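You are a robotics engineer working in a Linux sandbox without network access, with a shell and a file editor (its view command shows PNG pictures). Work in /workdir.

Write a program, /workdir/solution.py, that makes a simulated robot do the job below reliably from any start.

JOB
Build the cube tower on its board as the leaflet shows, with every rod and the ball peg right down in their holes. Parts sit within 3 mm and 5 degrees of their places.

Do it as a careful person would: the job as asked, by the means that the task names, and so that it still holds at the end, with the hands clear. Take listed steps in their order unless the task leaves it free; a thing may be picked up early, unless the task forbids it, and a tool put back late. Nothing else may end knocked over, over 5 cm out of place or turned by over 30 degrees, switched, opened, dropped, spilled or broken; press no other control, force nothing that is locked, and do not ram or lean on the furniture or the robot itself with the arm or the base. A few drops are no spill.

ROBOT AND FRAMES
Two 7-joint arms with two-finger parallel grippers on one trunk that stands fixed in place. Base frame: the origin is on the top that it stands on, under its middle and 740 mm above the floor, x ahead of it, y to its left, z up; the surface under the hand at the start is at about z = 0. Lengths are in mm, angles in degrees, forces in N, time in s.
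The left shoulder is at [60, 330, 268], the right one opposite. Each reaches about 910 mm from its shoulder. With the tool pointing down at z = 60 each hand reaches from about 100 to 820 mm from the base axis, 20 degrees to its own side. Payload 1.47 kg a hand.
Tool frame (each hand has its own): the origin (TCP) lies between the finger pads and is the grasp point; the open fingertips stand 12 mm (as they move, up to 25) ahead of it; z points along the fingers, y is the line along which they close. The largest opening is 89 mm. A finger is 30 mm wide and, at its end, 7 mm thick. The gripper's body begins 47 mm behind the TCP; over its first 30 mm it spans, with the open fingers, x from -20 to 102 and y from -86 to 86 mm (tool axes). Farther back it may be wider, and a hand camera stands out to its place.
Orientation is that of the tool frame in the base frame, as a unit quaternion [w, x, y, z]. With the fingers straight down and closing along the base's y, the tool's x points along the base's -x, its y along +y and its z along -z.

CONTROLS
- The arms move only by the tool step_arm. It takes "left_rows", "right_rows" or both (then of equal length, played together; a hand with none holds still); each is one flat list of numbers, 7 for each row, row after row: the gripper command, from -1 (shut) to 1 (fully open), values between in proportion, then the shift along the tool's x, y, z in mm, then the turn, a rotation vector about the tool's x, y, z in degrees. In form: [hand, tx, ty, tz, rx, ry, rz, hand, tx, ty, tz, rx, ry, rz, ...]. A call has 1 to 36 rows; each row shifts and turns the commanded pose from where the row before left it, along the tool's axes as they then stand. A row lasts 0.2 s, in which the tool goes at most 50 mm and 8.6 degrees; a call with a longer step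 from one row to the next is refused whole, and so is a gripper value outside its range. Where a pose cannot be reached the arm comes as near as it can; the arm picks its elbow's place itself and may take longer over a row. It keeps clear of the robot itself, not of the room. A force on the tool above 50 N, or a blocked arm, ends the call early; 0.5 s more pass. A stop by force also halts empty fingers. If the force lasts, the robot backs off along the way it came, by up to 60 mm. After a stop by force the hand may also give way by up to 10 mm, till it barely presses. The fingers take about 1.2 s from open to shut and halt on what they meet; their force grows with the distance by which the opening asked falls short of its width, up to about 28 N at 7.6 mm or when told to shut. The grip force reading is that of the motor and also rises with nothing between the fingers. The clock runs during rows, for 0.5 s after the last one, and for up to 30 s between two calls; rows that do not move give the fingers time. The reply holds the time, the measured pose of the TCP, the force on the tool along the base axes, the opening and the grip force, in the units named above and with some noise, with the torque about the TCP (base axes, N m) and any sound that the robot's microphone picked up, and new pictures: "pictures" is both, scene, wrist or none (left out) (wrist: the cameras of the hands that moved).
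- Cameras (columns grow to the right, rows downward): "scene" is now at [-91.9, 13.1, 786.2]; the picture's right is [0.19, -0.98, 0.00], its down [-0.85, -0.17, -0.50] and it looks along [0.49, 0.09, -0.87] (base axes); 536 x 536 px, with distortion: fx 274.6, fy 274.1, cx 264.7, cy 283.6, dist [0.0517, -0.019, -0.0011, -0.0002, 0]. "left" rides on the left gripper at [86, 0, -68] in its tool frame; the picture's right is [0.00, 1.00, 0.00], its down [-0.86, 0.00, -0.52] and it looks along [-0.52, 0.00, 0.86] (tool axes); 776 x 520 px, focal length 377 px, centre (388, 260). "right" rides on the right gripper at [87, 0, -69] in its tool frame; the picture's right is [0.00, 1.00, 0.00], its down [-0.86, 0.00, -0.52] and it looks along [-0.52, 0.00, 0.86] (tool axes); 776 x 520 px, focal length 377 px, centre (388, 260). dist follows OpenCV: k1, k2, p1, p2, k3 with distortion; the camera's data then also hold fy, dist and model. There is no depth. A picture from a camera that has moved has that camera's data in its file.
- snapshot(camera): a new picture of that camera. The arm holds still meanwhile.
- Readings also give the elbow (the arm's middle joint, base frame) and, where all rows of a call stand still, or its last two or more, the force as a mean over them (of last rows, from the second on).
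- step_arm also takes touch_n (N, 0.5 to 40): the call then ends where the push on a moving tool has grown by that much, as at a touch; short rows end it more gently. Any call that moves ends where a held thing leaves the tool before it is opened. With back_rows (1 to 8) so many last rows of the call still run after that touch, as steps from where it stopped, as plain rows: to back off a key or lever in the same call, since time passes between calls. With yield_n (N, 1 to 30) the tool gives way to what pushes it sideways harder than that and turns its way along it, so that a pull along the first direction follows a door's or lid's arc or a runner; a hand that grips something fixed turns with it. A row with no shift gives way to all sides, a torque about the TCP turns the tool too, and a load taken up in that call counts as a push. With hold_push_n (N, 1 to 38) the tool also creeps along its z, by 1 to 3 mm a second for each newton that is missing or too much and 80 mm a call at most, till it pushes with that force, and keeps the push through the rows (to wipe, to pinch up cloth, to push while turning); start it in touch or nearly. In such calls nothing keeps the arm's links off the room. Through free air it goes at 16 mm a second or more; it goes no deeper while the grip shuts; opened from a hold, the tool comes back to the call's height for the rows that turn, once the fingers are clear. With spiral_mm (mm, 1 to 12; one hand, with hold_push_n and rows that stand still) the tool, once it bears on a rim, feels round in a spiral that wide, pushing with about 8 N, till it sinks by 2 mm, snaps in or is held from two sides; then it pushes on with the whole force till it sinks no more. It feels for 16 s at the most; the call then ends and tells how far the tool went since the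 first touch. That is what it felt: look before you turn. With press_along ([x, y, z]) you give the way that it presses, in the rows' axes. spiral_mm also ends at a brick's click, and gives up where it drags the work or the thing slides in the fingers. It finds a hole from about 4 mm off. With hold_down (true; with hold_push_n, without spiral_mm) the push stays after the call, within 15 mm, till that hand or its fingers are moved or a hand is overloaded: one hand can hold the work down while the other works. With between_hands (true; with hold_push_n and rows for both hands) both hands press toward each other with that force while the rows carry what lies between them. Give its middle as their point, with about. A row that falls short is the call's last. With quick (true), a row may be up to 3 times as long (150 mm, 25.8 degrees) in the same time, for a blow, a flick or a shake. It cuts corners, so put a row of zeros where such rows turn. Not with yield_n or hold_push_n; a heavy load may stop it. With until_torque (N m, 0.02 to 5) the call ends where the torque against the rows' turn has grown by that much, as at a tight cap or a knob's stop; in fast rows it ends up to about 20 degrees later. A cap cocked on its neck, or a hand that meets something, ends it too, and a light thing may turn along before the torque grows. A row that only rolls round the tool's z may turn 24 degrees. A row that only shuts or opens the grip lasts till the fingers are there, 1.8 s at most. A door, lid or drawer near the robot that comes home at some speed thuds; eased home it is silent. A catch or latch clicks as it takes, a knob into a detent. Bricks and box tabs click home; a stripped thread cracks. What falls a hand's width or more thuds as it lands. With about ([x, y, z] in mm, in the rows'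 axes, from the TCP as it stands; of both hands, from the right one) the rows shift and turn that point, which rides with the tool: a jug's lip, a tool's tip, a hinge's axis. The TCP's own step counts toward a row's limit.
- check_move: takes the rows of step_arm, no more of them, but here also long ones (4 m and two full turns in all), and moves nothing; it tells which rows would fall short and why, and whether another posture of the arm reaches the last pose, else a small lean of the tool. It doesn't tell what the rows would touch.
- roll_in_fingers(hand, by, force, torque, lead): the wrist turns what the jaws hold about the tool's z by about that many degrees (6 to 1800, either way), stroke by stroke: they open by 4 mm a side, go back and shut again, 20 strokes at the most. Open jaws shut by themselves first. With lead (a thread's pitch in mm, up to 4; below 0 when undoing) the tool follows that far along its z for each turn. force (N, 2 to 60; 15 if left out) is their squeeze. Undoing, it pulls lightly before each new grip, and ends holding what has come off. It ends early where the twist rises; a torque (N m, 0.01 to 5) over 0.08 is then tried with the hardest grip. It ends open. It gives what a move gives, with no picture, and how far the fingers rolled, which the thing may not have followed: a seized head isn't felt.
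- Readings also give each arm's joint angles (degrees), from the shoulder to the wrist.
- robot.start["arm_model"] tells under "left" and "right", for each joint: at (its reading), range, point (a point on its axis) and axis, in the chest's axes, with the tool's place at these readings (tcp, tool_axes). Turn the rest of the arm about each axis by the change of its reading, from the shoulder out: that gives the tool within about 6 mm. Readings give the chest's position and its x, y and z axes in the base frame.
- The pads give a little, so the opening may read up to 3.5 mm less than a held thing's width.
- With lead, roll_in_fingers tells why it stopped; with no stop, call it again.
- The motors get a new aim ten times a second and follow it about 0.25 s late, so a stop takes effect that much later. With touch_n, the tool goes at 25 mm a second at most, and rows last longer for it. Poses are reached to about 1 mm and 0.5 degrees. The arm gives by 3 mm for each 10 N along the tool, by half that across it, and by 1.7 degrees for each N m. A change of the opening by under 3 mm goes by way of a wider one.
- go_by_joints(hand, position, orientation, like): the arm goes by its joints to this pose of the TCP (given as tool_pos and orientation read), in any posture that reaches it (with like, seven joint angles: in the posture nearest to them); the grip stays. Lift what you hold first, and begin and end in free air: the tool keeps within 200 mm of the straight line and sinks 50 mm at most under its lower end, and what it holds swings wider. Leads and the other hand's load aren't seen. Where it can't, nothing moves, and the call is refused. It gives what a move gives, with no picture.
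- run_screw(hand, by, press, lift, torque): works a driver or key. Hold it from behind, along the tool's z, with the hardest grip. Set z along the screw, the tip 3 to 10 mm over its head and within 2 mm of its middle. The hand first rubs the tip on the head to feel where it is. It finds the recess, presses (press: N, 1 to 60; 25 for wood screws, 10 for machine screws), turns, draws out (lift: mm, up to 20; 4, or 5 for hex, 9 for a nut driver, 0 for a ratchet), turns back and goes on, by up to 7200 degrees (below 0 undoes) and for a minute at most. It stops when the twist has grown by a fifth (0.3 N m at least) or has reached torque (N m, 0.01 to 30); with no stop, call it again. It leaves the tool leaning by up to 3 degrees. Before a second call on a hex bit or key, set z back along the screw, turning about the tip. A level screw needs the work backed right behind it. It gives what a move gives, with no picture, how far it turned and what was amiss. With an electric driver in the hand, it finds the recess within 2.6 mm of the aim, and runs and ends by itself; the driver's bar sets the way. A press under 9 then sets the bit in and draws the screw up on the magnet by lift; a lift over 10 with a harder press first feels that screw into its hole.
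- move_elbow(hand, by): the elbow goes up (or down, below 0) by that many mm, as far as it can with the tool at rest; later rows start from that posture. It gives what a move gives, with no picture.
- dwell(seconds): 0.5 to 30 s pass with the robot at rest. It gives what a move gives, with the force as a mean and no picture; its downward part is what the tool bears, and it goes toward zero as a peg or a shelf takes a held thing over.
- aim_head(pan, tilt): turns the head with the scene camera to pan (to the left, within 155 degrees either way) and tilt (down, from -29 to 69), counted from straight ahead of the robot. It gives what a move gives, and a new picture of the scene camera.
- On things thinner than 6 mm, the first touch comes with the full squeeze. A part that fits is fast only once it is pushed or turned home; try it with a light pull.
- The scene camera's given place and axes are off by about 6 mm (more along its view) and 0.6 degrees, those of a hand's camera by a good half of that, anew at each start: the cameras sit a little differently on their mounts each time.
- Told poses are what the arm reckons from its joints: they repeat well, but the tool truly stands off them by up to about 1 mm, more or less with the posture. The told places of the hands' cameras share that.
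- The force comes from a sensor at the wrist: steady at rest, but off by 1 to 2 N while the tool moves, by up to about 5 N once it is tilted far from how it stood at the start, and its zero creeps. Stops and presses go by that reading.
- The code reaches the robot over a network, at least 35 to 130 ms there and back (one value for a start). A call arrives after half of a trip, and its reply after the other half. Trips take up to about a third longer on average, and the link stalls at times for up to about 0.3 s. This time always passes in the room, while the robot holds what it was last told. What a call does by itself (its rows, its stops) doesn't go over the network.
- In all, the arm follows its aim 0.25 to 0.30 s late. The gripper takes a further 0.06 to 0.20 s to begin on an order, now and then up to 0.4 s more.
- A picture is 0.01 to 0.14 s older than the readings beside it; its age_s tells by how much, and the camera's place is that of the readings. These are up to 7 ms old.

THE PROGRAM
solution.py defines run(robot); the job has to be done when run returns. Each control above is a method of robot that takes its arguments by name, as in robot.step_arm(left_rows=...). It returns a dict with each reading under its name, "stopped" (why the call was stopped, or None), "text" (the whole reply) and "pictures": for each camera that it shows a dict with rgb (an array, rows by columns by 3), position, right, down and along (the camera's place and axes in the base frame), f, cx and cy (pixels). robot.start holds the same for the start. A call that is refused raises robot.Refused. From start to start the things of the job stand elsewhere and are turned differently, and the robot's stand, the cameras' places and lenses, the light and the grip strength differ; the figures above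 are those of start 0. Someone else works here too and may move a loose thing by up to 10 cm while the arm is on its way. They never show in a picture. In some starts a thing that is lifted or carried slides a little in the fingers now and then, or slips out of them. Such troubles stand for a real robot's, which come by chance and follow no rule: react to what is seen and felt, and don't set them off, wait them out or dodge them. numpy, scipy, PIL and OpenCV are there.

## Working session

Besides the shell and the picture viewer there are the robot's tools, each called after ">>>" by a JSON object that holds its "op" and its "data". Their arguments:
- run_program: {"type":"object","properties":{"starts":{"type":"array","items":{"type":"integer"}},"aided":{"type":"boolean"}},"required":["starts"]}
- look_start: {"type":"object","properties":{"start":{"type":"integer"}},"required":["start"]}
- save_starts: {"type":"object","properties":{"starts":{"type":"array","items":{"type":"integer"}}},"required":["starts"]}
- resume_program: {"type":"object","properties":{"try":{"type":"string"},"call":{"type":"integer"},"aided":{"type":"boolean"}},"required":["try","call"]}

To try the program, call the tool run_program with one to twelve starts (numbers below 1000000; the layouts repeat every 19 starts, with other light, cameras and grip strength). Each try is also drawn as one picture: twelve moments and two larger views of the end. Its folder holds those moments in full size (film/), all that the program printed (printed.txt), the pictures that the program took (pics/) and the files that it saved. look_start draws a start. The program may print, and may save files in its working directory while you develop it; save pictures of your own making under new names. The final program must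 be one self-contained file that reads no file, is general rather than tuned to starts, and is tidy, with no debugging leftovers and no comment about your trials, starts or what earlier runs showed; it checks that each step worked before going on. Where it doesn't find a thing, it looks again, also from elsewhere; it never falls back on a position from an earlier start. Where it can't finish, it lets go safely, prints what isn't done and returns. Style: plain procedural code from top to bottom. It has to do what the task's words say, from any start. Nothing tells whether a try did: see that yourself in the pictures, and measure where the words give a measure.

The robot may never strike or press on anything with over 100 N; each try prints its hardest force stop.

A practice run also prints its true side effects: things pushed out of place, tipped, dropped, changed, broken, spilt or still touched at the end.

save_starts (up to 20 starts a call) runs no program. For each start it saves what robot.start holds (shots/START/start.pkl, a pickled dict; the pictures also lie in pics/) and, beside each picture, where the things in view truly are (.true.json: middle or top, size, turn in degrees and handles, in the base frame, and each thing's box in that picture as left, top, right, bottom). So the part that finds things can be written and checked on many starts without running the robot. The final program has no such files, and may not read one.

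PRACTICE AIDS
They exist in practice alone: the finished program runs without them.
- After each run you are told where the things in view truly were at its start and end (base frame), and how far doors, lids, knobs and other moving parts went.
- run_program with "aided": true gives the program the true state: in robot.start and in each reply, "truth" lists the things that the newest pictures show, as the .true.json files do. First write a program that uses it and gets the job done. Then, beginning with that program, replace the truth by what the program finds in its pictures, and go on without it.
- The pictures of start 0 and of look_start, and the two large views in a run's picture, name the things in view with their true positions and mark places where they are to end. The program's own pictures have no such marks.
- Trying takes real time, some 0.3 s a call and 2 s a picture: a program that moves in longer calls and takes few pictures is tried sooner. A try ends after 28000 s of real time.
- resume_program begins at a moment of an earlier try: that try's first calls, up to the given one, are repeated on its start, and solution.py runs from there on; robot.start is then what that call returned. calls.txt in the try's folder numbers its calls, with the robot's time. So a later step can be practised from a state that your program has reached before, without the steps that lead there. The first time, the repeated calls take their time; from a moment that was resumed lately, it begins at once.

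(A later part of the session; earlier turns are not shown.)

```bash
cd /workdir; sed -n 420,900p solution.py
```

```text
    """The least gap on the way by the joints between two postures."""
    share = np.linspace(0, 1, int(np.abs(end - start).max() / 2.5) + 3)[:, None]
    q = start + (end - start) * share
    tools = forward(arm, q)[0]
    places = tools[:, :3, 3]
    bulge = np.linalg.norm(places - places[0] - share * (places[-1] - places[0]), axis=1).max()
    sag = min(places[0, 2], places[-1, 2]) - places[:, 2].min()
    hand = hand_gaps(tools, arm.opening, blocks, arm.load)
    spare = (hand - np.minimum(hand[[0, -1]].min(0) - 1, 12)).min()
    return min(spare, arm_gaps(arm, q, arm.opening, blocks).min(), 170 - bulge, 40 - sag)


def way_up(arm, start, posture, height, blocks):
    """The pose and posture at the top of a free way up to this height, slanting if need be."""
    rise = max(0, height - start[2, 3])
    near = hand_gaps(start[None], arm.opening, blocks, arm.load)[0]
    room_now = trace(arm, posture[None], [start], arm.opening, blocks)[1][0]
    slants = np.vstack([0 * UP, 0.5 * ring(8)])[:9 if rise > 30 else 1]
    for least, slant in product(np.minimum((10, 0), room_now - 2), slants):
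        poses = line(start, shifted(start, rise * (UP + slant)))
        room = hand_gaps(np.array(poses), arm.opening, blocks, arm.load)
        if (room >= np.minimum(near - 1, 0)).all() and room[-1, 1:].min() >= 8:
            top, arm_room = trace(arm, posture[None], poses, arm.opening, blocks)
            if arm_room[0] >= least:
                return SimpleNamespace(T=poses[-1], posture=top[0], room=min(0, arm_room[0]))
    return None


def plan_way(job, hand, goal, posture):
    """A way to goal: up as far as needed, across by the joints, and down; or None."""
    arm, blocks = job.arm[hand], obstacles(job, hand)
    random, tops, ends = np.random.default_rng(0), [], []
    for height in max(arm.aim[2, 3], goal[2, 3]) + np.array([-400, -60, 0, 25, 55, 90, 140, 200]):
        top = way_up(arm, arm.aim, joints(job, hand), height, blocks)
        end = way_up(arm, goal, posture, height, blocks)
        if top and end and swing_room(arm, top.posture, end.posture, blocks) >= top.room - 2:
            return top.T, [end.posture]
        tops += [top] * bool(top)
        ends += [end] * bool(end)
    for spread, _ in product((8, 16, 30) if tops and ends else (), range(80)):
        top, end = (found[-1 - random.integers(min(len(found), 4))] for found in (tops, ends))
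        via = (top.posture + end.posture) / 2 + random.normal(0, spread, 7)
        if (joint_room(arm, via[None])[0] > 0
                and swing_room(arm, top.posture, via, blocks) >= top.room - 2
                and swing_room(arm, via, end.posture, blocks) >= -2):
            return top.T, [via, end.posture]
    return None


# ---------------------------------------------------------------- moving

def read_pose(reading, hand):
    w, x, y, z = reading[hand + "_orientation"]
    turn = Rotation.from_quat([x, y, z, w]).as_rotvec(degrees=True)
    return pose(reading[hand + "_tool_pos"], turn)


def tool_pose(job, hand):
    return read_pose(job.reading, hand)


def joints(job, hand):
    return np.array(job.reading[hand + "_joint angles"], float)


def opening_now(job, hand):
    return job.reading[hand + "_opening"]


def after_move(job, hand, start, goal):
    """Keeps track of the commanded pose. True if a touch ended the move; other stops raise."""
    arm, reached = job.arm[hand], tool_pose(job, hand)
    stop = job.reading["stopped"] or ""
    if arm.load is not None and opening_now(job, hand) < arm.load.width - 5:
        stop = "the %s slipped out of the fingers" % NAMES[arm.load.kind]
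        arm.load, job.lost_at = None, reached[:3, 3]
    if "as much as was asked" in stop:
        way = goal[:3, 3] - start[:3, 3]
        arm.aim = between(start, goal, (reached[:3, 3] - start[:3, 3]) @ way / (way @ way))
        return True
    if stop or any("out of reach" in key for key in job.reading):
        arm.aim = reached
        raise Trouble(stop or "the %s arm fell short" % hand)
    arm.aim = goal
    return False


def command(job, control, **arguments):
    """Calls one of the robot's controls and keeps its reply; a refusal is a trouble."""
    try:
        job.reading = control(**arguments)
    except job.robot.Refused as refusal:
        raise Trouble(str(refusal))


def move_through(job, hand, poses, **options):
    """Moves through these poses, a row for each. True if a touch ended the move early."""
    arm = job.arm[hand]
    poses = [arm.aim] + poses + poses[-1:]
    for first in range(0, len(poses) - 1, 36):
        piece = poses[first:first + 37]
        rows = []
        for here, there in zip(piece, piece[1:]):
            step = inverse(here) @ there
            rows += [arm.opening / 44.5 - 1, *step[:3, 3], *turn_between(np.eye(4), step)]
        command(job, job.robot.step_arm, **{hand + "_rows": [float(v) for v in rows]}, **options)
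        if after_move(job, hand, piece[0], piece[-1]):
            return True
    return False


def glide(job, hand, goal, pace=25.0, **options):
    """Moves straight to goal, by pace mm a row. True if a touch ended the move early."""
    start = job.arm[hand].aim
    rows = max(distance(start, goal) / pace, np.linalg.norm(turn_between(start, goal)) / 7, 1)
    shares = np.linspace(0, 1, int(np.ceil(rows)) + 1)[1:]
    return move_through(job, hand, [between(start, goal, share) for share in shares], **options)


def set_grip(job, hand, opening):
    arm = job.arm[hand]
    if opening != arm.opening:
        arm.opening = opening
        glide(job, hand, arm.aim)


def swing(job, hand, posture):
    """Goes by the joints to this posture."""
    arm = job.arm[hand]
    goal = forward(arm, posture[None])[0][0]
    x, y, z, w = Rotation.from_matrix(goal[:3, :3]).as_quat()
    command(job, job.robot.go_by_joints, hand=hand, position=goal[:3, 3].tolist(),
            orientation=[float(v) for v in (w, x, y, z)], like=posture.tolist())
    after_move(job, hand, arm.aim, goal)


def travel(job, hand, goal, posture):
    """Takes the hand round all obstacles to goal, where it stands in this posture."""
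    arm = job.arm[hand]
    way = plan_way(job, hand, goal, posture)
    if way is None:
        raise Trouble("no free way for the %s hand" % hand)
    top, stops = way
    if distance(arm.aim, top) > 1:
        glide(job, hand, top)
    for stop in stops:
        swing(job, hand, stop)
    if distance(arm.aim, goal) > 0.5:
        glide(job, hand, goal)


def ease_arm(job, hand):
    """Where the arm's links are close to something, shifts the hand to give them more room."""
    arm, blocks, q = job.arm[hand], obstacles(job, hand), joints(job, hand)[None]
    most, goal = arm_gaps(arm, q, arm.opening, blocks)[0] + 5, None
    for step in np.vstack([UP, -UP, ring(8)]) * 50 if most < 15 else ():
        poses = line(arm.aim, shifted(arm.aim, step))
        end, least = trace(arm, q, poses[1:], arm.opening, blocks)
        room = arm_gaps(arm, end, arm.opening, blocks)[0]
        free = hand_gaps(np.array(poses), arm.opening, blocks, arm.load).min() >= 10
        if free and room > most and least[0] > -30:
            most, goal = room, poses[-1]
    if goal is not None:
        glide(job, hand, goal, pace=10)


def folded(arm, tool):
    """Whether the wrist is so nearly over the arm's foot that a small move may swing the elbow."""
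    return np.linalg.norm((apply(tool, WRIST) - arm.shoulder)[:2]) < 135


def go_to_any(job, hand, goals):
    """Takes the hand to an early one of these poses where it has room. False if it gets to none."""
    arm, load, blocks = job.arm[hand], job.arm[hand].load, obstacles(job, hand)
    goals, choices = np.array(goals), []
    room = (sweep_gaps(goals, blocks) if load is None
            else hand_gaps(goals, arm.opening, blocks, load).min(1))
    for rank in np.flatnonzero((room >= 10) & [not folded(arm, goal) for goal in goals])[:12]:
        posture, cost = best_posture(job, hand, [goals[rank]], arm.opening, blocks)
        if posture is not None:
            choices.append((cost + 3 * rank, goals[rank], posture))
    for _, goal, posture in sorted(choices, key=lambda choice: choice[0])[:6]:
        try:
            travel(job, hand, goal, posture)
            return True
        except Trouble as trouble:
            print("Trying another way:", trouble)
            if arm.load is not load:
                raise
    return False


def park(job, hand):
    """Puts a hand high on its own side, out of the other's way."""
    side = SIDE[hand]
    y = side * 290 if job.board is None else min(job.board.T[1, 3] + side * 430, job.wall - 170)
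    goals = [pointing_down((x, y - side * inward, 340), yaw)
             for inward in (0, 50) for x in (350, 420) for yaw in (0, -side * 60)]
    if min(distance(job.arm[hand].aim, goal) for goal in goals) > 5:
        if not go_to_any(job, hand, goals):
            raise Trouble("the %s hand cannot get out of the way" % hand)


def shape_hand(job, hand, opening):
    """Sets the empty fingers to this opening; elsewhere, if they would meet something here."""
    arm, before = job.arm[hand], job.arm[hand].opening
    if opening == before:
        return
    if sweep_gaps(arm.aim[None], obstacles(job, hand), (before, opening))[0] < 0:
        park(job, hand)
    set_grip(job, hand, opening)
    if abs(opening_now(job, hand) - opening) > 3:
        set_grip(job, hand, before)
        park(job, hand)
        raise Trouble("the empty fingers met something")


def take_turn(job, hand):
    """Clears the table for this hand."""
    if job.busy != hand:
        park(job, OTHER[hand])
        job.busy = hand


# ---------------------------------------------------------------- pictures

def told_camera(picture):
    T = pose(picture["position"])
    axes = np.transpose([picture["right"], picture["down"], picture["along"]])
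    T[:3, :3] = Rotation.from_matrix(axes).as_matrix()
    return T


def table_colour(rgb):
    """The colour of the table, as the common tone of the light, nearly grey pixels."""
    logs = np.log(rgb[::4, ::4].reshape(-1, 3) + 6.0)
    grey = logs[(np.abs(logs[:, 0] - logs[:, 1]) < 0.25) & (logs[:, 1] - logs[:, 2] < 0.3)]
    grey = grey if len(grey) > 100 else logs
    return np.exp(np.median(grey[grey[:, 1] >= np.percentile(grey[:, 1], 40)], 0))


def new_view(picture, fix=np.eye(4), tool=None, opening=None):
    """A picture with its camera, its colours relative to the table's, and the fingers' cover."""
    rgb = cv2.GaussianBlur(picture["rgb"].astype(np.float32), (0, 0), 0.6)
    view = SimpleNamespace(
        told=told_camera(picture), tool=tool,
        rgb=((rgb + 6) / table_colour(rgb)).astype(np.float32),
        focal=np.array([picture["f"], picture.get("fy", picture["f"])]),
        centre=np.array([picture["cx"], picture["cy"]]) - 0.5, lens=picture.get("dist"))
    view.T = view.told @ fix
    view.clear = np.ones(rgb.shape[:2], np.float32)
    if tool is not None:
        for fingers in finger_balls(opening).reshape(-1, 2, 4).transpose(1, 0, 2):
            levels = np.unique(fingers[:, 2])
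            for low, high in zip(levels, levels[1:]):
                balls = fingers[(fingers[:, 2] >= low) & (fingers[:, 2] <= high)]
                corners = balls[:, None, :3] + balls[:, None, 3:] * CORNERS
                cover(view.clear, project(view, apply(tool, corners.reshape(-1, 3))), 0)
    return view


def cover(mask, pixels, value):
    """Paints the convex hull of these pixels."""
    hull = cv2.convexHull(np.clip(pixels, -4000, 4000).astype(np.float32))
    cv2.fillConvexPoly(mask, np.int32(hull * 8), value, shift=3)


def project(view, points):
    local = (np.asarray(points, float) - view.T[:3, 3]) @ view.T[:3, :3]
    flat = local[..., :2] / np.maximum(local[..., 2:], 1.0)
    if view.lens is not None:
        k1, k2, p1, p2, k3 = view.lens
        x, y = flat[..., 0], flat[..., 1]
        r = np.minimum(x * x + y * y, 2.5)
        gain = 1 + r * (k1 + r * (k2 + r * k3))
        flat = np.stack([x * gain + 2 * p1 * x * y + p2 * (r + 2 * x * x),
                         y * gain + 2 * p2 * x * y + p1 * (r + 2 * y * y)], -1)
    return flat * view.focal + view.centre


def sample(image, pixels, outside=0.0):
    """The image's values at these pixels (any shape by 2)."""
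    flat = np.asarray(pixels, np.float32).reshape(-1, 2)
    padded = np.zeros((len(flat) // 1024 + 1, 1024, 2), np.float32)
    padded.reshape(-1, 2)[:len(flat)] = np.clip(flat, -9999, 9999)
    values = cv2.remap(image, padded, None, cv2.INTER_LINEAR, borderValue=[outside] * 3)
    depth = image.shape[2:]
    return values.reshape(-1, *depth)[:len(flat)].reshape(pixels.shape[:-1] + depth)


def plane_grid(xs, ys, height):
    return np.stack(np.meshgrid(xs, ys, [height], indexing="ij"), -1)[:, :, 0]


def above(values, level, width):
    """A soft test: 0 well below level, 1 well above."""
    return np.clip((values - level) / width + 0.5, 0, 1)


def looks(view, name):
    """How much each pixel looks like wood, red, brown, yellow, a hole or a line: from 0 to 1."""
    if not hasattr(view, "looks"):
        logs = np.log(cv2.GaussianBlur(view.rgb, (0, 0), 0.7))
        warm, golden, light = logs[..., 0] - logs[..., 1], logs[..., 1] - logs[..., 2], logs[..., 1]
        red = above(warm - 0.5 * golden, 0.33, 0.1) * above(warm, 1.3 * golden, 0.1)
        dark = above(-light, 0.75, 0.2)
        brown = dark * above(warm, 0.08, 0.06) * above(warm, golden - 0.05, 0.06)
        wood = above(golden, 0.14, 0.08) * above(golden, warm, 0.1) * above(0.75, golden, 0.1)
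        groove = cv2.morphologyEx(view.rgb.mean(2), cv2.MORPH_BLACKHAT, np.ones((5, 5)))
        view.looks = {
            "wood": wood, "yellow": above(golden, 0.75, 0.15) * above(light, -1.3, 0.2),
            "red": red, "brown": brown * (1 - red), "hole": above(-light, 1.0, 0.5),
            "line": above(cv2.dilate(groove, np.ones((3, 3))), 0.06, 0.08)}
    return view.looks[{"cube": "brown", "peg": "yellow"}.get(name, name)]


def hand_view(job, hand):
    """The newest picture of a hand's camera; takes one unless the last move brought it."""
    arm = job.arm[hand]
    reply = job.reading if hand in job.reading["pictures"] else job.robot.snapshot(camera=hand)
    return new_view(reply["pictures"][hand], arm.camera_fix, tool_pose(job, hand),
                    opening_now(job, hand))


def viewpoint(job, hand, point, reach, yaw, lean):
    """The tool pose that has point at this distance, in the free upper part of the picture."""
    T = pointing_down((0, 0, 0), yaw, lean)
    return shifted(T, np.asarray(point) - apply(T @ job.arm[hand].mount, (0, -0.2 * reach, reach)))


# ---------------------------------------------------------------- fitting shapes to edges

def tube_edges(start, end, radius, eye, spacing=3.0):
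    """The two outlines of a round bar, as points and directions."""
    start, end = np.array(start, float), np.array(end, float)
    points = np.linspace(start, end, max(2, int(np.linalg.norm(end - start) / spacing) + 1))
    along = np.tile(unit(end - start), (len(points), 1))
    out = radius * unit(np.cross(along, eye - points))
    return [(points + out, along), (points - out, along)]


def round_edge(middle, axis, radius, count=16):
    first = unit(np.cross(axis, (0.6, 0.7, 0.2)))
    out = ring(count)[:, :2] @ [first, np.cross(axis, first)]
    return [(middle + radius * out, np.cross(axis, out))]


def far_rim(end, eye):
    """The half that shows of the rim at the far end of a rod along z."""
    [(points, along)] = round_edge(end - CHAMFER * unit(end), UP, ROD_RADIUS - 0.3)
    shown = (points * (1, 1, 0)) @ (eye - end) > 0
    return [(points[shown], along[shown])]


def ball_edges(eye):
    share = BALL_RADIUS / np.linalg.norm(eye)
    return round_edge(eye * share ** 2, unit(eye), BALL_RADIUS * np.sqrt(1 - share ** 2), 36)


def shaft_edges(eye):
    """What shows of the peg's shaft beside its ball."""
    sides, edges = tube_edges(-13 * UP, UP * (2 - PEG_REACH), ROD_RADIUS, eye, 1.5), []
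    for points, along in sides + far_rim(-UP * PEG_REACH, eye):
        beside = np.linalg.norm(np.cross(points, unit(eye - points)), axis=1) > BALL_RADIUS + 1
        edges.append((points[beside], along[beside]))
    return edges


def box_edges(middle, half, eye, rounding=1.0, spacing=4.0):
    """The edges of a box with rounded corners that face the eye."""
    edges, axes, half = [], np.eye(3), np.array(half, float)
    for k, a, b in product(range(3), (-1, 1), (-1, 1)):
        faces = a * axes[k - 1], b * axes[k - 2]
        corner = middle + (faces[0] + faces[1]) * (half - rounding)
        shown = [face @ (eye - corner) > rounding for face in faces]
        if any(shown):
            ends = corner + np.outer((-1, 1), axes[k]) * (half[k] - 3)
            sides = tube_edges(*ends, rounding, eye, spacing)
            points, along = max(sides, key=lambda side: (side[0][0] - ends[0]) @ sum(faces))
            if all(shown):
                points = np.linspace(*ends, len(points)) + 0.7 * rounding * sum(faces)
            edges.append((points, along))
    return edges


def hole_edges(mouths, eye):
    """The rims of holes, whose mouths lie on faces toward +z or -z, where they face the eye."""
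    edges = []
    for mouth in mouths:
        axis = UP * np.sign(mouth[2])
        if unit(eye - mouth) @ axis > 0.45:
            edges += round_edge(mouth - CHAMFER * axis, axis, HOLE_RADIUS)
    return edges


def outline(kind, eye):
    """The edges of a thing that face the eye, all in the thing's own frame."""
    if kind in CUBES:
        places = np.outer(CUBES[kind], (1, 0, 0))
        edges = hole_edges(copies(places, np.outer((-1, 1), UP * CUBE_HALF)), eye)
        for place in places:
            edges += box_edges(place, [CUBE_HALF] * 3, eye)
        for first, second in zip(places, places[1:]):
            edges += tube_edges(first + (17, 0, 0), second - (17, 0, 0), ROD_RADIUS, eye)
    elif kind == "rod":
        end, close = UP * np.sign(eye[2]) * ROD_HALF, np.linalg.norm(eye) < 190
        rim = ROD_RADIUS - (CHAMFER if close else CHAMFER / 2)  # from afar, the chamfer blurs
        edges = tube_edges(*np.outer((-1, 1), UP * (ROD_HALF - 2)), ROD_RADIUS, eye, 4 + 3 * close)
        edges += round_edge(end, UP, rim, 28) + far_rim(-end, eye)
    elif kind in ("peg", "ball", "shaft"):
        edges = ball_edges(eye) * (kind != "shaft") + shaft_edges(eye) * (kind != "ball")
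    elif kind == "board":
        edges = hole_edges(BOARD_HOLES, eye) + box_edges(np.zeros(3), BOARD_HALF, eye, spacing=12)
    else:
        edges = box_edges(np.zeros(3), RACK_HALF, eye)
    return [np.vstack(column) for column in zip(*edges)]


def hidden(points, eye, blocks, margin=0.8):
    """Which points lie behind one of these blocks."""
    behind = np.zeros(len(points), bool)
    for T, half, rounding, _ in blocks:
        start, way = (points - T[:3, 3]) @ T[:3, :3], (eye - points) @ T[:3, :3] + 1e-9
        size = np.maximum(half + rounding + margin, 0)
        cuts = np.array([(-size - start) / way, (size - start) / way])
        behind |= np.maximum(cuts.min(0).max(1), 0) < np.minimum(cuts.max(0).min(1), 1)
    return behind


def seek_edges(view, item, reach, blocks=()):
    """For the visible outline of a thing, the strongest edge within reach (mm) across it."""
    eye = view.T[:3, 3]
    points, along = outline(item.kind, apply(inverse(item.T), eye))
    places = apply(item.T, points)
    own = blocks_of(item) if item.kind in CUBES else []
    free = ~(hidden(places, eye, own, -1.6) | hidden(places, eye, blocks))
    pixels = project(view, places)
    shown = free & (sample(view.clear, pixels) > 0.99)
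    points, pixels = points[shown], pixels[shown]
    tangents = unit(project(view, apply(item.T, points + along[shown])) - pixels)
    normals = tangents[:, ::-1] * (1, -1)
    scale = view.focal[0] / max(distance(view.T, item.T), 60)
    width = max(reach * scale, 2.0)
    across = np.arange(-int(2 * width) - 3, int(2 * width) + 4) / 2
    grid = (pixels[:, None, None] + normals[:, None, None] * across[:, None, None]
            + tangents[:, None, None] * np.array([-1, 0, 1])[:, None])
    colours = sample(view.rgb, grid, outside=np.nan).mean(2) @ CONTRAST
    steps = np.nan_to_num(np.linalg.norm(colours[:, 4:] - colours[:, :-4], axis=2))
    steps *= sample(view.clear, grid[:, 2:-2, 1]) > 0.5
    before, here, after = steps[:, :-2], steps[:, 1:-1], steps[:, 2:]
    worth = np.sqrt(here) * (here >= before) * (here > after) / (1 + (across[3:-3] / width) ** 2)
    best = np.arange(len(points)), worth.argmax(1)
    curve = np.minimum(before[best] - 2 * here[best] + after[best], -1e-6)
    offset = across[3:-3][best[1]] + np.clip((before[best] - after[best]) / curve / 4, -0.3, 0.3)
    found = (worth[best] > 0) & (here[best] > 0.035)
    return SimpleNamespace(
        view=view, points=points[found], normals=normals[found], scale=scale, shown=len(points),
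        pixels=(pixels + normals * offset[:, None])[found], share=shown.sum() / max(free.sum(), 1))


def misses(edges, T):
    """How many pixels each found edge lies off the outline of the thing at T."""
    return ((project(edges.view, apply(T, edges.points)) - edges.pixels) * edges.normals).sum(1)


def forgiving(values, scale):
    """Residuals whose squares grow only slowly beyond scale."""
    return np.sign(values) * np.sqrt(np.log1p((values / scale) ** 2))


def refine(item, views, spread, reach=5.0, blocks=(), axes=np.eye(4)):
    """A thing moved onto its edges; spread (3 shifts, 3 turns, along axes) is how far off it is.

    The result also tells the share of its outline that is in view, how many points of that fit
    (fitting), and what part of all those in view they are (support).
    """
    frame = placed(axes, item.T[:3, 3])
    start, spread, change = inverse(frame) @ item.T, np.array(spread, float), np.zeros(6)

    def moved(values):
        return frame @ pose(*np.reshape(values * spread, (2, 3))) @ start
```

>>> {"op": "run_program", "data": {"starts": [169,170,171,172,173,174,175,176,177,178,179,180]}}

```text
start 169: the program ran to its end; ended at 633 s after 412 calls; force stops 0; side effects: none; picture: runs/031_start169/film.png
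truly, at the start (base frame, mm): silver rod middle [284.0, 221.0, 32.0], turned -113.0 degrees; silver rod middle [267.0, 181.0, 32.0], turned -113.0 degrees; silver rod middle [250.0, 140.0, 32.0], turned -113.0 degrees; silver rod middle [325.0, 204.0, 32.0], turned -113.0 degrees; brown two-cube link middle [398.0, 102.0, 14.0], turned 78.0 degrees; brown two-cube link middle [551.0, 247.0, 14.0], turned -34.0 degrees; silver rod middle [308.0, 164.0, 32.0], turned -113.0 degrees; silver rod middle [291.0, 123.0, 32.0], turned -113.0 degrees; silver rod middle [144.0, -239.0, 32.0], turned -65.0 degrees; silver rod middle [163.0, -279.0, 32.0], turned -65.0 degrees; red three-cube link middle [379.0, -277.0, 14.0], turned 105.0 degrees; red three-cube link middle [524.0, -409.0, 14.0], turned -4.0 degrees; silver rod middle [181.0, -319.0, 32.0], turned -65.0 degrees; silver rod middle [184.0, -221.0, 32.0], turned -65.0 degrees; red three-cube link middle [446.0, -253.0, 14.0], turned -95.0 degrees; silver rod middle [203.0, -261.0, 32.0], turned -65.0 degrees
truly, at the end (base frame, mm): silver rod middle [334.0, -78.0, 195.0], turned -140.0 degrees; brown two-cube link middle [384.0, -78.0, 60.0], turned 90.0 degrees; brown two-cube link middle [284.0, -78.0, 60.0], turned -90.0 degrees; silver rod middle [384.0, -28.0, 87.0], turned -120.0 degrees; silver rod middle [284.0, -128.0, 33.0], turned -80.0 degrees; red three-cube link middle [334.0, -128.0, 114.0], turned -179.0 degrees; red three-cube link middle [334.0, -78.0, 168.0], turned 90.0 degrees; silver rod middle [284.0, -28.0, 87.0], turned -119.0 degrees; red three-cube link middle [334.0, -28.0, 114.0], turned -180.0 degrees; brown cube middle [335.0, -78.0, 222.0], turned -180.0 degrees; yellow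 ball peg middle [334.0, -78.0, 245.0], turned 89.0 degrees; rod rack middle [287.0, 172.0, 10.0], turned -113.0 degrees; rod rack middle [183.0, -270.0, 10.0], turned -65.0 degrees
The tower is built.

start 170: the program ran to its end; ended at 565 s after 366 calls; force stops 0; side effects: none; picture: runs/031_start170/film.png
truly, at the start (base frame, mm): silver rod middle [193.0, 244.0, 32.0], turned -60.0 degrees; brown two-cube link middle [420.0, 98.0, 14.0], turned 87.0 degrees; brown two-cube link middle [446.0, 257.0, 14.0], turned 175.0 degrees; silver rod middle [253.0, 228.0, 32.0], turned -60.0 degrees; silver rod middle [275.0, 190.0, 32.0], turned -60.0 degrees; red three-cube link middle [412.0, -228.0, 14.0], turned -108.0 degrees; red three-cube link middle [495.0, -355.0, 14.0], turned -14.0 degrees; red three-cube link middle [428.0, -62.0, 14.0], turned 103.0 degrees; brown cube middle [337.0, 283.0, 14.0], turned -59.0 degrees; yellow ball peg middle [305.0, -315.0, 29.0], turned -62.0 degrees; leaflet middle [617.0, -4.0, 133.0], turned -87.0 degrees; rod rack middle [265.0, -287.0, 10.0], turned -62.0 degrees; tower board middle [285.0, -30.0, 10.0], turned -90.0 degrees; rod rack middle [234.0, 217.0, 10.0], turned -60.0 degrees
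truly, at the end (base frame, mm): silver rod middle [335.0, 19.0, 87.0], turned -80.0 degrees; brown two-cube link middle [335.0, -31.0, 60.0], turned 90.0 degrees; brown two-cube link middle [235.0, -31.0, 60.0], turned 90.0 degrees; silver rod middle [235.0, 19.0, 87.0], turned -80.0 degrees; silver rod middle [235.0, -81.0, 33.0], turned -28.0 degrees; silver rod middle [235.0, -81.0, 87.0], turned -40.0 degrees; red three-cube link middle [285.0, -81.0, 114.0], turned -180.0 degrees; red three-cube link middle [285.0, -30.0, 168.0], turned 90.0 degrees; silver rod middle [285.0, -31.0, 195.0], turned -40.0 degrees; silver rod middle [335.0, -81.0, 33.0], turned -40.0 degrees; red three-cube link middle [285.0, 19.0, 114.0], turned 0.0 degrees; brown cube middle [285.0, -31.0, 222.0], turned 180.0 degrees; yellow ball peg middle [285.0, -31.0, 245.0], turned -4.0 degrees; rod rack middle [265.0, -287.0, 10.0], turned -61.0 degrees; rod rack middle [234.0, 217.0, 10.0], turned -60.0 degrees
The tower is built.

start 171: the program ran to its end; ended at 666 s after 406 calls; force stops 0; side effects: none; picture: runs/031_start171/film.png
truly, at the start (base frame, mm): silver rod middle [290.0, 278.0, 32.0], turned -95.0 degrees; silver rod middle [286.0, 234.0, 32.0], turned -95.0 degrees; silver rod middle [282.0, 190.0, 32.0], turned -95.0 degrees; silver rod middle [334.0, 274.0, 32.0], turned -95.0 degrees; brown two-cube link middle [224.0, 240.0, 14.0], turned 90.0 degrees; brown two-cube link middle [192.0, 400.0, 14.0], turned 156.0 degrees; silver rod middle [330.0, 230.0, 32.0], turned -95.0 degrees; silver rod middle [326.0, 186.0, 32.0], turned -95.0 degrees; silver rod middle [256.0, -121.0, 32.0], turned -94.0 degrees; silver rod middle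 [253.0, -164.0, 32.0], turned -94.0 degrees; red three-cube link middle [489.0, -64.0, 14.0], turned -76.0 degrees; red three-cube link middle [488.0, -213.0, 14.0], turned 121.0 degrees; silver rod middle [249.0, -208.0, 32.0], turned -94.0 degrees; silver rod middle [300.0, -124.0, 32.0], turned -94.0 degrees; red three-cube link middle [427.0, 214.0, 14.0], turned -91.0 degrees; silver rod middle [296.0, -168.0, 32.0], turned -94.0 degrees
truly, at the end (base frame, mm): silver rod middle [336.0, 20.0, 195.0], turned -120.0 degrees; silver rod middle [285.0, -30.0, 87.0], turned -140.0 degrees; silver rod middle [285.0, -30.0, 33.0], turned -119.0 degrees; brown two-cube link middle [385.0, 20.0, 60.0], turned 90.0 degrees; brown two-cube link middle [285.0, 20.0, 60.0], turned 90.0 degrees; silver rod middle [285.0, 70.0, 87.0], turned -120.0 degrees; silver rod middle [385.0, 70.0, 87.0], turned -80.0 degrees; red three-cube link middle [335.0, 70.0, 114.0], turned 180.0 degrees; red three-cube link middle [335.0, 20.0, 168.0], turned -90.0 degrees; red three-cube link middle [335.0, -30.0, 114.0], turned 0.0 degrees; brown cube middle [335.0, 20.0, 222.0], turned -180.0 degrees; yellow ball peg middle [335.0, 20.0, 245.0], turned 96.0 degrees; rod rack middle [308.0, 232.0, 10.0], turned -95.0 degrees; rod rack middle [274.0, -166.0, 10.0], turned -94.0 degrees
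Trying again: the rod slipped out of the fingers
Trying again: stopped in row 2 (left hand): the held thing left the tool; the commanded pose is now the measured one
Trying again: the fingers did not close on the rod
The tower is built.

start 172: the program ran to its end; ended at 590 s after 375 calls; force stops 0; side effects: none; picture: runs/031_start172/film.png
truly, at the start (base frame, mm): silver rod middle [237.0, 297.0, 32.0], turned -97.0 degrees; silver rod middle [231.0, 253.0, 32.0], turned -97.0 degrees; silver rod middle [226.0, 209.0, 32.0], turned -97.0 degrees; silver rod middle [280.0, 291.0, 32.0], turned -97.0 degrees; brown two-cube link middle [365.0, 332.0, 14.0], turned 105.0 degrees; brown two-cube link middle [498.0, 168.0, 14.0], turned 66.0 degrees; silver rod middle [275.0, 248.0, 32.0], turned -97.0 degrees; silver rod middle [269.0, 204.0, 32.0], turned -97.0 degrees; silver rod middle [171.0, -122.0, 32.0], turned -87.0 degrees; silver rod middle [173.0, -166.0, 32.0], turned -87.0 degrees; red three-cube link middle [501.0, -35.0, 14.0], turned -52.0 degrees; red three-cube link middle [557.0, -264.0, 14.0], turned -132.0 degrees; silver rod middle [175.0, -210.0, 32.0], turned -87.0 degrees; silver rod middle [215.0, -120.0, 32.0], turned -87.0 degrees; red three-cube link middle [152.0, 30.0, 14.0], turned -103.0 degrees; silver rod middle [217.0, -164.0, 32.0], turned -87.0 degrees
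truly, at the end (base frame, mm): brown two-cube link middle [285.0, 20.0, 60.0], turned 90.0 degrees; brown two-cube link middle [385.0, 20.0, 60.0], turned -90.0 degrees; red three-cube link middle [335.0, 70.0, 114.0], turned 0.0 degrees; red three-cube link middle [336.0, 20.0, 168.0], turned 90.0 degrees; red three-cube link middle [335.0, -30.0, 114.0], turned 0.0 degrees; silver rod middle [285.0, -30.0, 33.0], turned -80.0 degrees; brown cube middle [336.0, 20.0, 222.0], turned -90.0 degrees; yellow ball peg middle [336.0, 21.0, 245.0], turned -35.0 degrees; rod rack middle [253.0, 250.0, 10.0], turned -97.0 degrees; rod rack middle [195.0, -165.0, 10.0], turned -87.0 degrees
The tower is built.

start 173: the program ran to its end; ended at 542 s after 372 calls; force stops 0; side effects: none; picture: runs/031_start173/film.png
truly, at the start (base frame, mm): brown two-cube link middle [358.0, 188.0, 14.0], turned 106.0 degrees; brown two-cube link middle [444.0, 192.0, 14.0], turned -77.0 degrees; silver rod middle [200.0, -241.0, 32.0], turned -69.0 degrees; red three-cube link middle [358.0, -304.0, 14.0], turned -80.0 degrees; red three-cube link middle [446.0, -281.0, 14.0], turned -65.0 degrees; silver rod middle [232.0, -323.0, 32.0], turned -69.0 degrees; red three-cube link middle [448.0, -106.0, 14.0], turned -138.0 degrees; brown cube middle [376.0, 318.0, 14.0], turned 121.0 degrees; yellow ball peg middle [273.0, -307.0, 29.0], turned -69.0 degrees; leaflet middle [614.0, -80.0, 133.0], turned -90.0 degrees; rod rack middle [209.0, 117.0, 10.0], turned -122.0 degrees; tower board middle [285.0, -80.0, 10.0], turned -90.0 degrees; rod rack middle [237.0, -274.0, 10.0], turned -69.0 degrees
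truly, at the end (base frame, mm): silver rod middle [236.0, -131.0, 87.0], turned -120.0 degrees; silver rod middle [236.0, -131.0, 33.0], turned -121.0 degrees; brown two-cube link middle [336.0, -81.0, 60.0], turned 90.0 degrees; brown two-cube link middle [236.0, -81.0, 60.0], turned -90.0 degrees; silver rod middle [336.0, -131.0, 33.0], turned -120.0 degrees; red three-cube link middle [286.0, -81.0, 168.0], turned 90.0 degrees; red three-cube link middle [286.0, -131.0, 114.0], turned 0.0 degrees; red three-cube link middle [286.0, -31.0, 114.0], turned 180.0 degrees; brown cube middle [287.0, -81.0, 222.0], turned 0.0 degrees; yellow ball peg middle [287.0, -81.0, 245.0], turned -66.0 degrees; rod rack middle [237.0, -274.0, 10.0], turned -68.0 degrees; rod rack middle [209.0, 116.0, 10.0], turned -122.0 degrees
The tower is built.

start 174: the program ran to its end; ended at 660 s after 409 calls; force stops 0; side effects: none; picture: runs/031_start174/film.png
truly, at the start (base frame, mm): silver rod middle [275.0, 154.0, 32.0], turned -102.0 degrees; silver rod middle [266.0, 111.0, 32.0], turned -102.0 degrees; silver rod middle [257.0, 68.0, 32.0], turned -102.0 degrees; silver rod middle [318.0, 145.0, 32.0], turned -102.0 degrees; brown two-cube link middle [241.0, 311.0, 14.0], turned 42.0 degrees; brown two-cube link middle [424.0, 108.0, 14.0], turned -40.0 degrees; silver rod middle [309.0, 102.0, 32.0], turned -102.0 degrees; silver rod middle [300.0, 59.0, 32.0], turned -102.0 degrees; red three-cube link middle [422.0, -296.0, 14.0], turned -74.0 degrees; red three-cube link middle [521.0, -311.0, 14.0], turned -71.0 degrees; silver rod middle [301.0, -238.0, 32.0], turned -96.0 degrees; red three-cube link middle [490.0, -48.0, 14.0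], turned 83.0 degrees; silver rod middle [296.0, -281.0, 32.0], turned -96.0 degrees; brown cube middle [383.0, 226.0, 14.0], turned -24.0 degrees; yellow ball peg middle [427.0, -401.0, 21.0], turned 5.0 degrees; tower board middle [335.0, -80.0, 10.0], turned -90.0 degrees
truly, at the end (base frame, mm): brown two-cube link middle [285.0, -80.0, 60.0], turned 90.0 degrees; brown two-cube link middle [385.0, -80.0, 60.0], turned -90.0 degrees; silver rod middle [385.0, -30.0, 87.0], turned -100.0 degrees; silver rod middle [285.0, -30.0, 87.0], turned -81.0 degrees; red three-cube link middle [335.0, -130.0, 114.0], turned 0.0 degrees; red three-cube link middle [335.0, -80.0, 168.0], turned 90.0 degrees; silver rod middle [335.0, -80.0, 195.0], turned -81.0 degrees; silver rod middle [285.0, -130.0, 33.0], turned -79.0 degrees; red three-cube link middle [335.0, -30.0, 114.0], turned 0.0 degrees; silver rod middle [285.0, -130.0, 87.0], turned -60.0 degrees; brown cube middle [335.0, -80.0, 222.0], turned -90.0 degrees; yellow ball peg middle [334.0, -80.0, 245.0], turned 46.0 degrees; rod rack middle [274.0, -279.0, 10.0], turned -96.0 degrees; rod rack middle [285.0, 105.0, 10.0], turned -102.0 degrees
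Trying again: no free way for the right hand
Trying again: the brown link is no longer where it was
Trying again: the brown link is no longer where it was
Trying again: the rod slipped out of the fingers
Trying again: stopped in row 2 (left hand): the held thing left the tool; the commanded pose is now the measured one
The tower is built.

start 175: the program ran to its end; ended at 532 s after 369 calls; force stops 0; side effects: none; picture: runs/031_start175/film.png
truly, at the start (base frame, mm): silver rod middle [313.0, 144.0, 32.0], turned -94.0 degrees; silver rod middle [310.0, 100.0, 32.0], turned -94.0 degrees; silver rod middle [307.0, 56.0, 32.0], turned -94.0 degrees; silver rod middle [357.0, 141.0, 32.0], turned -94.0 degrees; brown two-cube link middle [282.0, 321.0, 14.0], turned -19.0 degrees; brown two-cube link middle [473.0, 76.0, 14.0], turned 22.0 degrees; silver rod middle [354.0, 97.0, 32.0], turned -94.0 degrees; silver rod middle [351.0, 53.0, 32.0], turned -94.0 degrees; silver rod middle [304.0, -221.0, 32.0], turned -111.0 degrees; silver rod middle [288.0, -262.0, 32.0], turned -111.0 degrees; red three-cube link middle [540.0, -408.0, 14.0], turned 176.0 degrees; red three-cube link middle [488.0, -290.0, 14.0], turned -151.0 degrees; silver rod middle [272.0, -303.0, 32.0], turned -111.0 degrees; silver rod middle [345.0, -237.0, 32.0], turned -111.0 degrees; red three-cube link middle [497.0, -169.0, 14.0], turned -51.0 degrees; silver rod middle [329.0, -277.0, 32.0], turned -111.0 degrees
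truly, at the end (base frame, mm): silver rod middle [334.0, -80.0, 195.0], turned -121.0 degrees; brown two-cube link middle [284.0, -80.0, 60.0], turned -90.0 degrees; brown two-cube link middle [384.0, -81.0, 60.0], turned -90.0 degrees; silver rod middle [384.0, -31.0, 87.0], turned -101.0 degrees; silver rod middle [285.0, -30.0, 87.0], turned -60.0 degrees; red three-cube link middle [334.0, -80.0, 168.0], turned -90.0 degrees; red three-cube link middle [334.0, -130.0, 114.0], turned 180.0 degrees; silver rod middle [284.0, -130.0, 33.0], turned -81.0 degrees; red three-cube link middle [334.0, -30.0, 114.0], turned 0.0 degrees; brown cube middle [335.0, -81.0, 222.0], turned 0.0 degrees; yellow ball peg middle [335.0, -81.0, 245.0], turned -78.0 degrees; rod rack middle [309.0, -270.0, 10.0], turned -111.0 degrees; rod rack middle [331.0, 97.0, 10.0], turned -94.0 degrees
Trying again: the brown link is no longer where it was
The tower is built.

start 176: the program ran to its end; ended at 571 s after 383 calls; force stops 0; side effects: none; picture: runs/031_start176/film.png
truly, at the start (base frame, mm): silver rod middle [409.0, 146.0, 32.0], turned -107.0 degrees; silver rod middle [395.0, 104.0, 32.0], turned -107.0 degrees; silver rod middle [382.0, 62.0, 32.0], turned -107.0 degrees; silver rod middle [451.0, 133.0, 32.0], turned -107.0 degrees; brown two-cube link middle [282.0, 140.0, 14.0], turned 106.0 degrees; brown two-cube link middle [586.0, 124.0, 14.0], turned -136.0 degrees; silver rod middle [437.0, 91.0, 32.0], turned -107.0 degrees; silver rod middle [424.0, 49.0, 32.0], turned -107.0 degrees; red three-cube link middle [448.0, -348.0, 14.0], turned -64.0 degrees; red three-cube link middle [388.0, -499.0, 14.0], turned -145.0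 degrees; silver rod middle [286.0, -345.0, 32.0], turned -115.0 degrees; red three-cube link middle [487.0, -110.0, 14.0], turned -89.0 degrees; brown cube middle [560.0, 259.0, 14.0], turned -26.0 degrees; yellow ball peg middle [248.0, -424.0, 29.0], turned -115.0 degrees; rod rack middle [416.0, 97.0, 10.0], turned -107.0 degrees; tower board middle [335.0, -130.0, 10.0], turned -90.0 degrees
truly, at the end (base frame, mm): silver rod middle [336.0, -130.0, 195.0], turned -140.0 degrees; brown two-cube link middle [285.0, -130.0, 60.0], turned 90.0 degrees; brown two-cube link middle [385.0, -130.0, 60.0], turned 90.0 degrees; silver rod middle [385.0, -80.0, 87.0], turned -139.0 degrees; silver rod middle [285.0, -80.0, 87.0], turned -59.0 degrees; red three-cube link middle [336.0, -180.0, 114.0], turned 0.0 degrees; red three-cube link middle [336.0, -130.0, 168.0], turned -90.0 degrees; silver rod middle [285.0, -180.0, 33.0], turned -80.0 degrees; red three-cube link middle [335.0, -80.0, 114.0], turned 180.0 degrees; brown cube middle [336.0, -130.0, 222.0], turned -90.0 degrees; yellow ball peg middle [336.0, -130.0, 245.0], turned -56.0 degrees; rod rack middle [416.0, 97.0, 10.0], turned -107.0 degrees; rod rack middle [247.0, -375.0, 10.0], turned -115.0 degrees
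Trying again: the rod slipped out of the fingers
Trying again: stopped in row 1 (left hand): the held thing left the tool; the commanded pose is now the measured one
The tower is built.

start 177: the program ran to its end; ended at 643 s after 398 calls; force stops 0; side effects: none; picture: runs/031_start177/film.png
truly, at the start (base frame, mm): silver rod middle [109.0, 35.0, 32.0], turned -93.0 degrees; silver rod middle [106.0, -9.0, 32.0], turned -93.0 degrees; silver rod middle [104.0, -53.0, 32.0], turned -93.0 degrees; silver rod middle [153.0, 32.0, 32.0], turned -93.0 degrees; brown two-cube link middle [82.0, 196.0, 14.0], turned -161.0 degrees; brown two-cube link middle [485.0, 172.0, 14.0], turned 43.0 degrees; silver rod middle [150.0, -12.0, 32.0], turned -93.0 degrees; silver rod middle [147.0, -56.0, 32.0], turned -93.0 degrees; silver rod middle [203.0, -296.0, 32.0], turned -67.0 degrees; red three-cube link middle [395.0, -376.0, 14.0], turned 93.0 degrees; red three-cube link middle [489.0, -485.0, 14.0], turned -124.0 degrees; silver rod middle [243.0, -279.0, 32.0], turned -67.0 degrees; red three-cube link middle [434.0, -85.0, 14.0], turned 81.0 degrees; silver rod middle [260.0, -320.0, 32.0], turned -67.0 degrees; brown cube middle [288.0, 238.0, 14.0], turned -76.0 degrees; rod rack middle [240.0, -328.0, 10.0], turned -67.0 degrees
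truly, at the end (base frame, mm): silver rod middle [235.0, -80.0, 87.0], turned -41.0 degrees; silver rod middle [235.0, -180.0, 87.0], turned -60.0 degrees; silver rod middle [235.0, -180.0, 33.0], turned -100.0 degrees; brown two-cube link middle [235.0, -130.0, 60.0], turned 90.0 degrees; brown two-cube link middle [335.0, -130.0, 60.0], turned -90.0 degrees; silver rod middle [335.0, -80.0, 33.0], turned -120.0 degrees; silver rod middle [335.0, -180.0, 33.0], turned -140.0 degrees; silver rod middle [335.0, -80.0, 87.0], turned -125.0 degrees; red three-cube link middle [285.0, -180.0, 114.0], turned -180.0 degrees; red three-cube link middle [285.0, -130.0, 168.0], turned -90.0 degrees; silver rod middle [285.0, -130.0, 195.0], turned -21.0 degrees; red three-cube link middle [285.0, -80.0, 114.0], turned 0.0 degrees; brown cube middle [285.0, -130.0, 222.0], turned 180.0 degrees; yellow ball peg middle [284.0, -130.0, 245.0], turned 57.0 degrees; rod rack middle [240.0, -329.0, 10.0], turned -67.0 degrees
Trying again: the brown link has to be gripped another way
The tower is built.

start 178: the program ran to its end; ended at 737 s after 450 calls; force stops 0; side effects: none; picture: runs/031_start178/film.png
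truly, at the start (base frame, mm): silver rod middle [150.0, 185.0, 32.0], turned -60.0 degrees; silver rod middle [171.0, 146.0, 32.0], turned -60.0 degrees; silver rod middle [193.0, 108.0, 32.0], turned -60.0 degrees; silver rod middle [188.0, 206.0, 32.0], turned -60.0 degrees; brown two-cube link middle [198.0, 290.0, 14.0], turned 6.0 degrees; brown two-cube link middle [386.0, 189.0, 14.0], turned -148.0 degrees; silver rod middle [210.0, 168.0, 32.0], turned -60.0 degrees; silver rod middle [231.0, 130.0, 32.0], turned -60.0 degrees; silver rod middle [301.0, -249.0, 32.0], turned -78.0 degrees; silver rod middle [311.0, -292.0, 32.0], turned -78.0 degrees; red three-cube link middle [192.0, -223.0, 14.0], turned 98.0 degrees; red three-cube link middle [495.0, -399.0, 14.0], turned 81.0 degrees; silver rod middle [320.0, -335.0, 32.0], turned -78.0 degrees; silver rod middle [344.0, -240.0, 32.0], turned -78.0 degrees; red three-cube link middle [475.0, -5.0, 14.0], turned 87.0 degrees; silver rod middle [354.0, -283.0, 32.0], turned -78.0 degrees
truly, at the end (base frame, mm): brown two-cube link middle [285.0, -31.0, 60.0], turned -90.0 degrees; brown two-cube link middle [385.0, -31.0, 60.0], turned 90.0 degrees; silver rod middle [285.0, -81.0, 33.0], turned -100.0 degrees; silver rod middle [285.0, 19.0, 87.0], turned -17.0 degrees; red three-cube link middle [335.0, -81.0, 114.0], turned -180.0 degrees; red three-cube link middle [335.0, -31.0, 168.0], turned -90.0 degrees; silver rod middle [335.0, -31.0, 195.0], turned -40.0 degrees; silver rod middle [385.0, 19.0, 87.0], turned -59.0 degrees; red three-cube link middle [335.0, 19.0, 114.0], turned 0.0 degrees; brown cube middle [335.0, -31.0, 222.0], turned 90.0 degrees; yellow ball peg middle [335.0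, -31.0, 245.0], turned 29.0 degrees; rod rack middle [333.0, -288.0, 10.0], turned -78.0 degrees; rod rack middle [191.0, 156.0, 10.0], turned -61.0 degrees
Trying again: the brown link slipped out of the fingers
Trying again: stopped in row 1 (right hand): the held thing left the tool; the commanded pose is now the measured one
Trying again: the brown link is no longer where it was
Trying again: the fingers met something on their way to the brown link
Trying again: the brown link has to be gripped another way
The tower is built.

start 179: the program ran to its end; ended at 529 s after 366 calls; force stops 0; side effects: none; picture: runs/031_start179/film.png
truly, at the start (base frame, mm): silver rod middle [298.0, 255.0, 32.0], turned -100.0 degrees; silver rod middle [291.0, 211.0, 32.0], turned -100.0 degrees; silver rod middle [284.0, 168.0, 32.0], turned -100.0 degrees; silver rod middle [342.0, 247.0, 32.0], turned -100.0 degrees; brown two-cube link middle [412.0, 351.0, 14.0], turned 23.0 degrees; brown two-cube link middle [461.0, 269.0, 14.0], turned 10.0 degrees; silver rod middle [334.0, 204.0, 32.0], turned -100.0 degrees; silver rod middle [327.0, 160.0, 32.0], turned -100.0 degrees; silver rod middle [316.0, -128.0, 32.0], turned -95.0 degrees; silver rod middle [312.0, -172.0, 32.0], turned -95.0 degrees; red three-cube link middle [186.0, -204.0, 14.0], turned 23.0 degrees; red three-cube link middle [433.0, -306.0, 14.0], turned 79.0 degrees; silver rod middle [308.0, -216.0, 32.0], turned -95.0 degrees; silver rod middle [359.0, -132.0, 32.0], turned -95.0 degrees; red three-cube link middle [462.0, -161.0, 14.0], turned 86.0 degrees; silver rod middle [356.0, -175.0, 32.0], turned -95.0 degrees
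truly, at the end (base frame, mm): brown two-cube link middle [285.0, 20.0, 60.0], turned -90.0 degrees; brown two-cube link middle [385.0, 20.0, 60.0], turned -90.0 degrees; silver rod middle [385.0, 70.0, 87.0], turned -120.0 degrees; silver rod middle [285.0, 70.0, 87.0], turned -60.0 degrees; red three-cube link middle [335.0, -30.0, 114.0], turned 0.0 degrees; red three-cube link middle [335.0, 20.0, 168.0], turned 89.0 degrees; silver rod middle [335.0, 20.0, 195.0], turned -60.0 degrees; silver rod middle [284.0, -30.0, 33.0], turned -60.0 degrees; red three-cube link middle [335.0, 70.0, 114.0], turned 0.0 degrees; silver rod middle [285.0, -30.0, 87.0], turned -61.0 degrees; brown cube middle [335.0, 20.0, 222.0], turned 0.0 degrees; yellow ball peg middle [335.0, 20.0, 245.0], turned -95.0 degrees; rod rack middle [334.0, -173.0, 10.0], turned -95.0 degrees; rod rack middle [312.0, 207.0, 10.0], turned -100.0 degrees
The tower is built.

start 180: the program ran to its end; ended at 596 s after 388 calls; force stops 0; side effects: none; picture: runs/031_start180/film.png
truly, at the start (base frame, mm): silver rod middle [360.0, 172.0, 32.0], turned -96.0 degrees; silver rod middle [356.0, 128.0, 32.0], turned -96.0 degrees; silver rod middle [351.0, 84.0, 32.0], turned -96.0 degrees; silver rod middle [404.0, 167.0, 32.0], turned -96.0 degrees; brown two-cube link middle [263.0, 312.0, 14.0], turned 147.0 degrees; brown two-cube link middle [527.0, 282.0, 14.0], turned 173.0 degrees; silver rod middle [399.0, 123.0, 32.0], turned -96.0 degrees; silver rod middle [394.0, 80.0, 32.0], turned -96.0 degrees; silver rod middle [327.0, -226.0, 32.0], turned -102.0 degrees; red three-cube link middle [116.0, -152.0, 14.0], turned 69.0 degrees; red three-cube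 link middle [513.0, -286.0, 14.0], turned 70.0 degrees; silver rod middle [309.0, -312.0, 32.0], turned -102.0 degrees; silver rod middle [370.0, -235.0, 32.0], turned -102.0 degrees; red three-cube link middle [506.0, -20.0, 14.0], turned 75.0 degrees; silver rod middle [361.0, -278.0, 32.0], turned -102.0 degrees; brown cube middle [418.0, 324.0, 14.0], turned 51.0 degrees
truly, at the end (base frame, mm): silver rod middle [335.0, -80.0, 195.0], turned -120.0 degrees; silver rod middle [285.0, -130.0, 33.0], turned -120.0 degrees; brown two-cube link middle [285.0, -80.0, 60.0], turned 90.0 degrees; brown two-cube link middle [385.0, -80.0, 60.0], turned 90.0 degrees; silver rod middle [285.0, -30.0, 87.0], turned -119.0 degrees; silver rod middle [385.0, -30.0, 87.0], turned -80.0 degrees; red three-cube link middle [335.0, -80.0, 168.0], turned 90.0 degrees; red three-cube link middle [335.0, -130.0, 114.0], turned 0.0 degrees; red three-cube link middle [335.0, -30.0, 114.0], turned 0.0 degrees; brown cube middle [335.0, -80.0, 222.0], turned 0.0 degrees; yellow ball peg middle [335.0, -80.0, 245.0], turned -62.0 degrees; rod rack middle [377.0, 126.0, 10.0], turned -97.0 degrees; rod rack middle [339.0, -274.0, 10.0], turned -102.0 degrees
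Trying again: no free way for the right hand
Trying again: the rod slipped out of the fingers
Trying again: stopped in row 1 (left hand): the held thing left the tool; the commanded pose is now the measured one
The tower is built.
```

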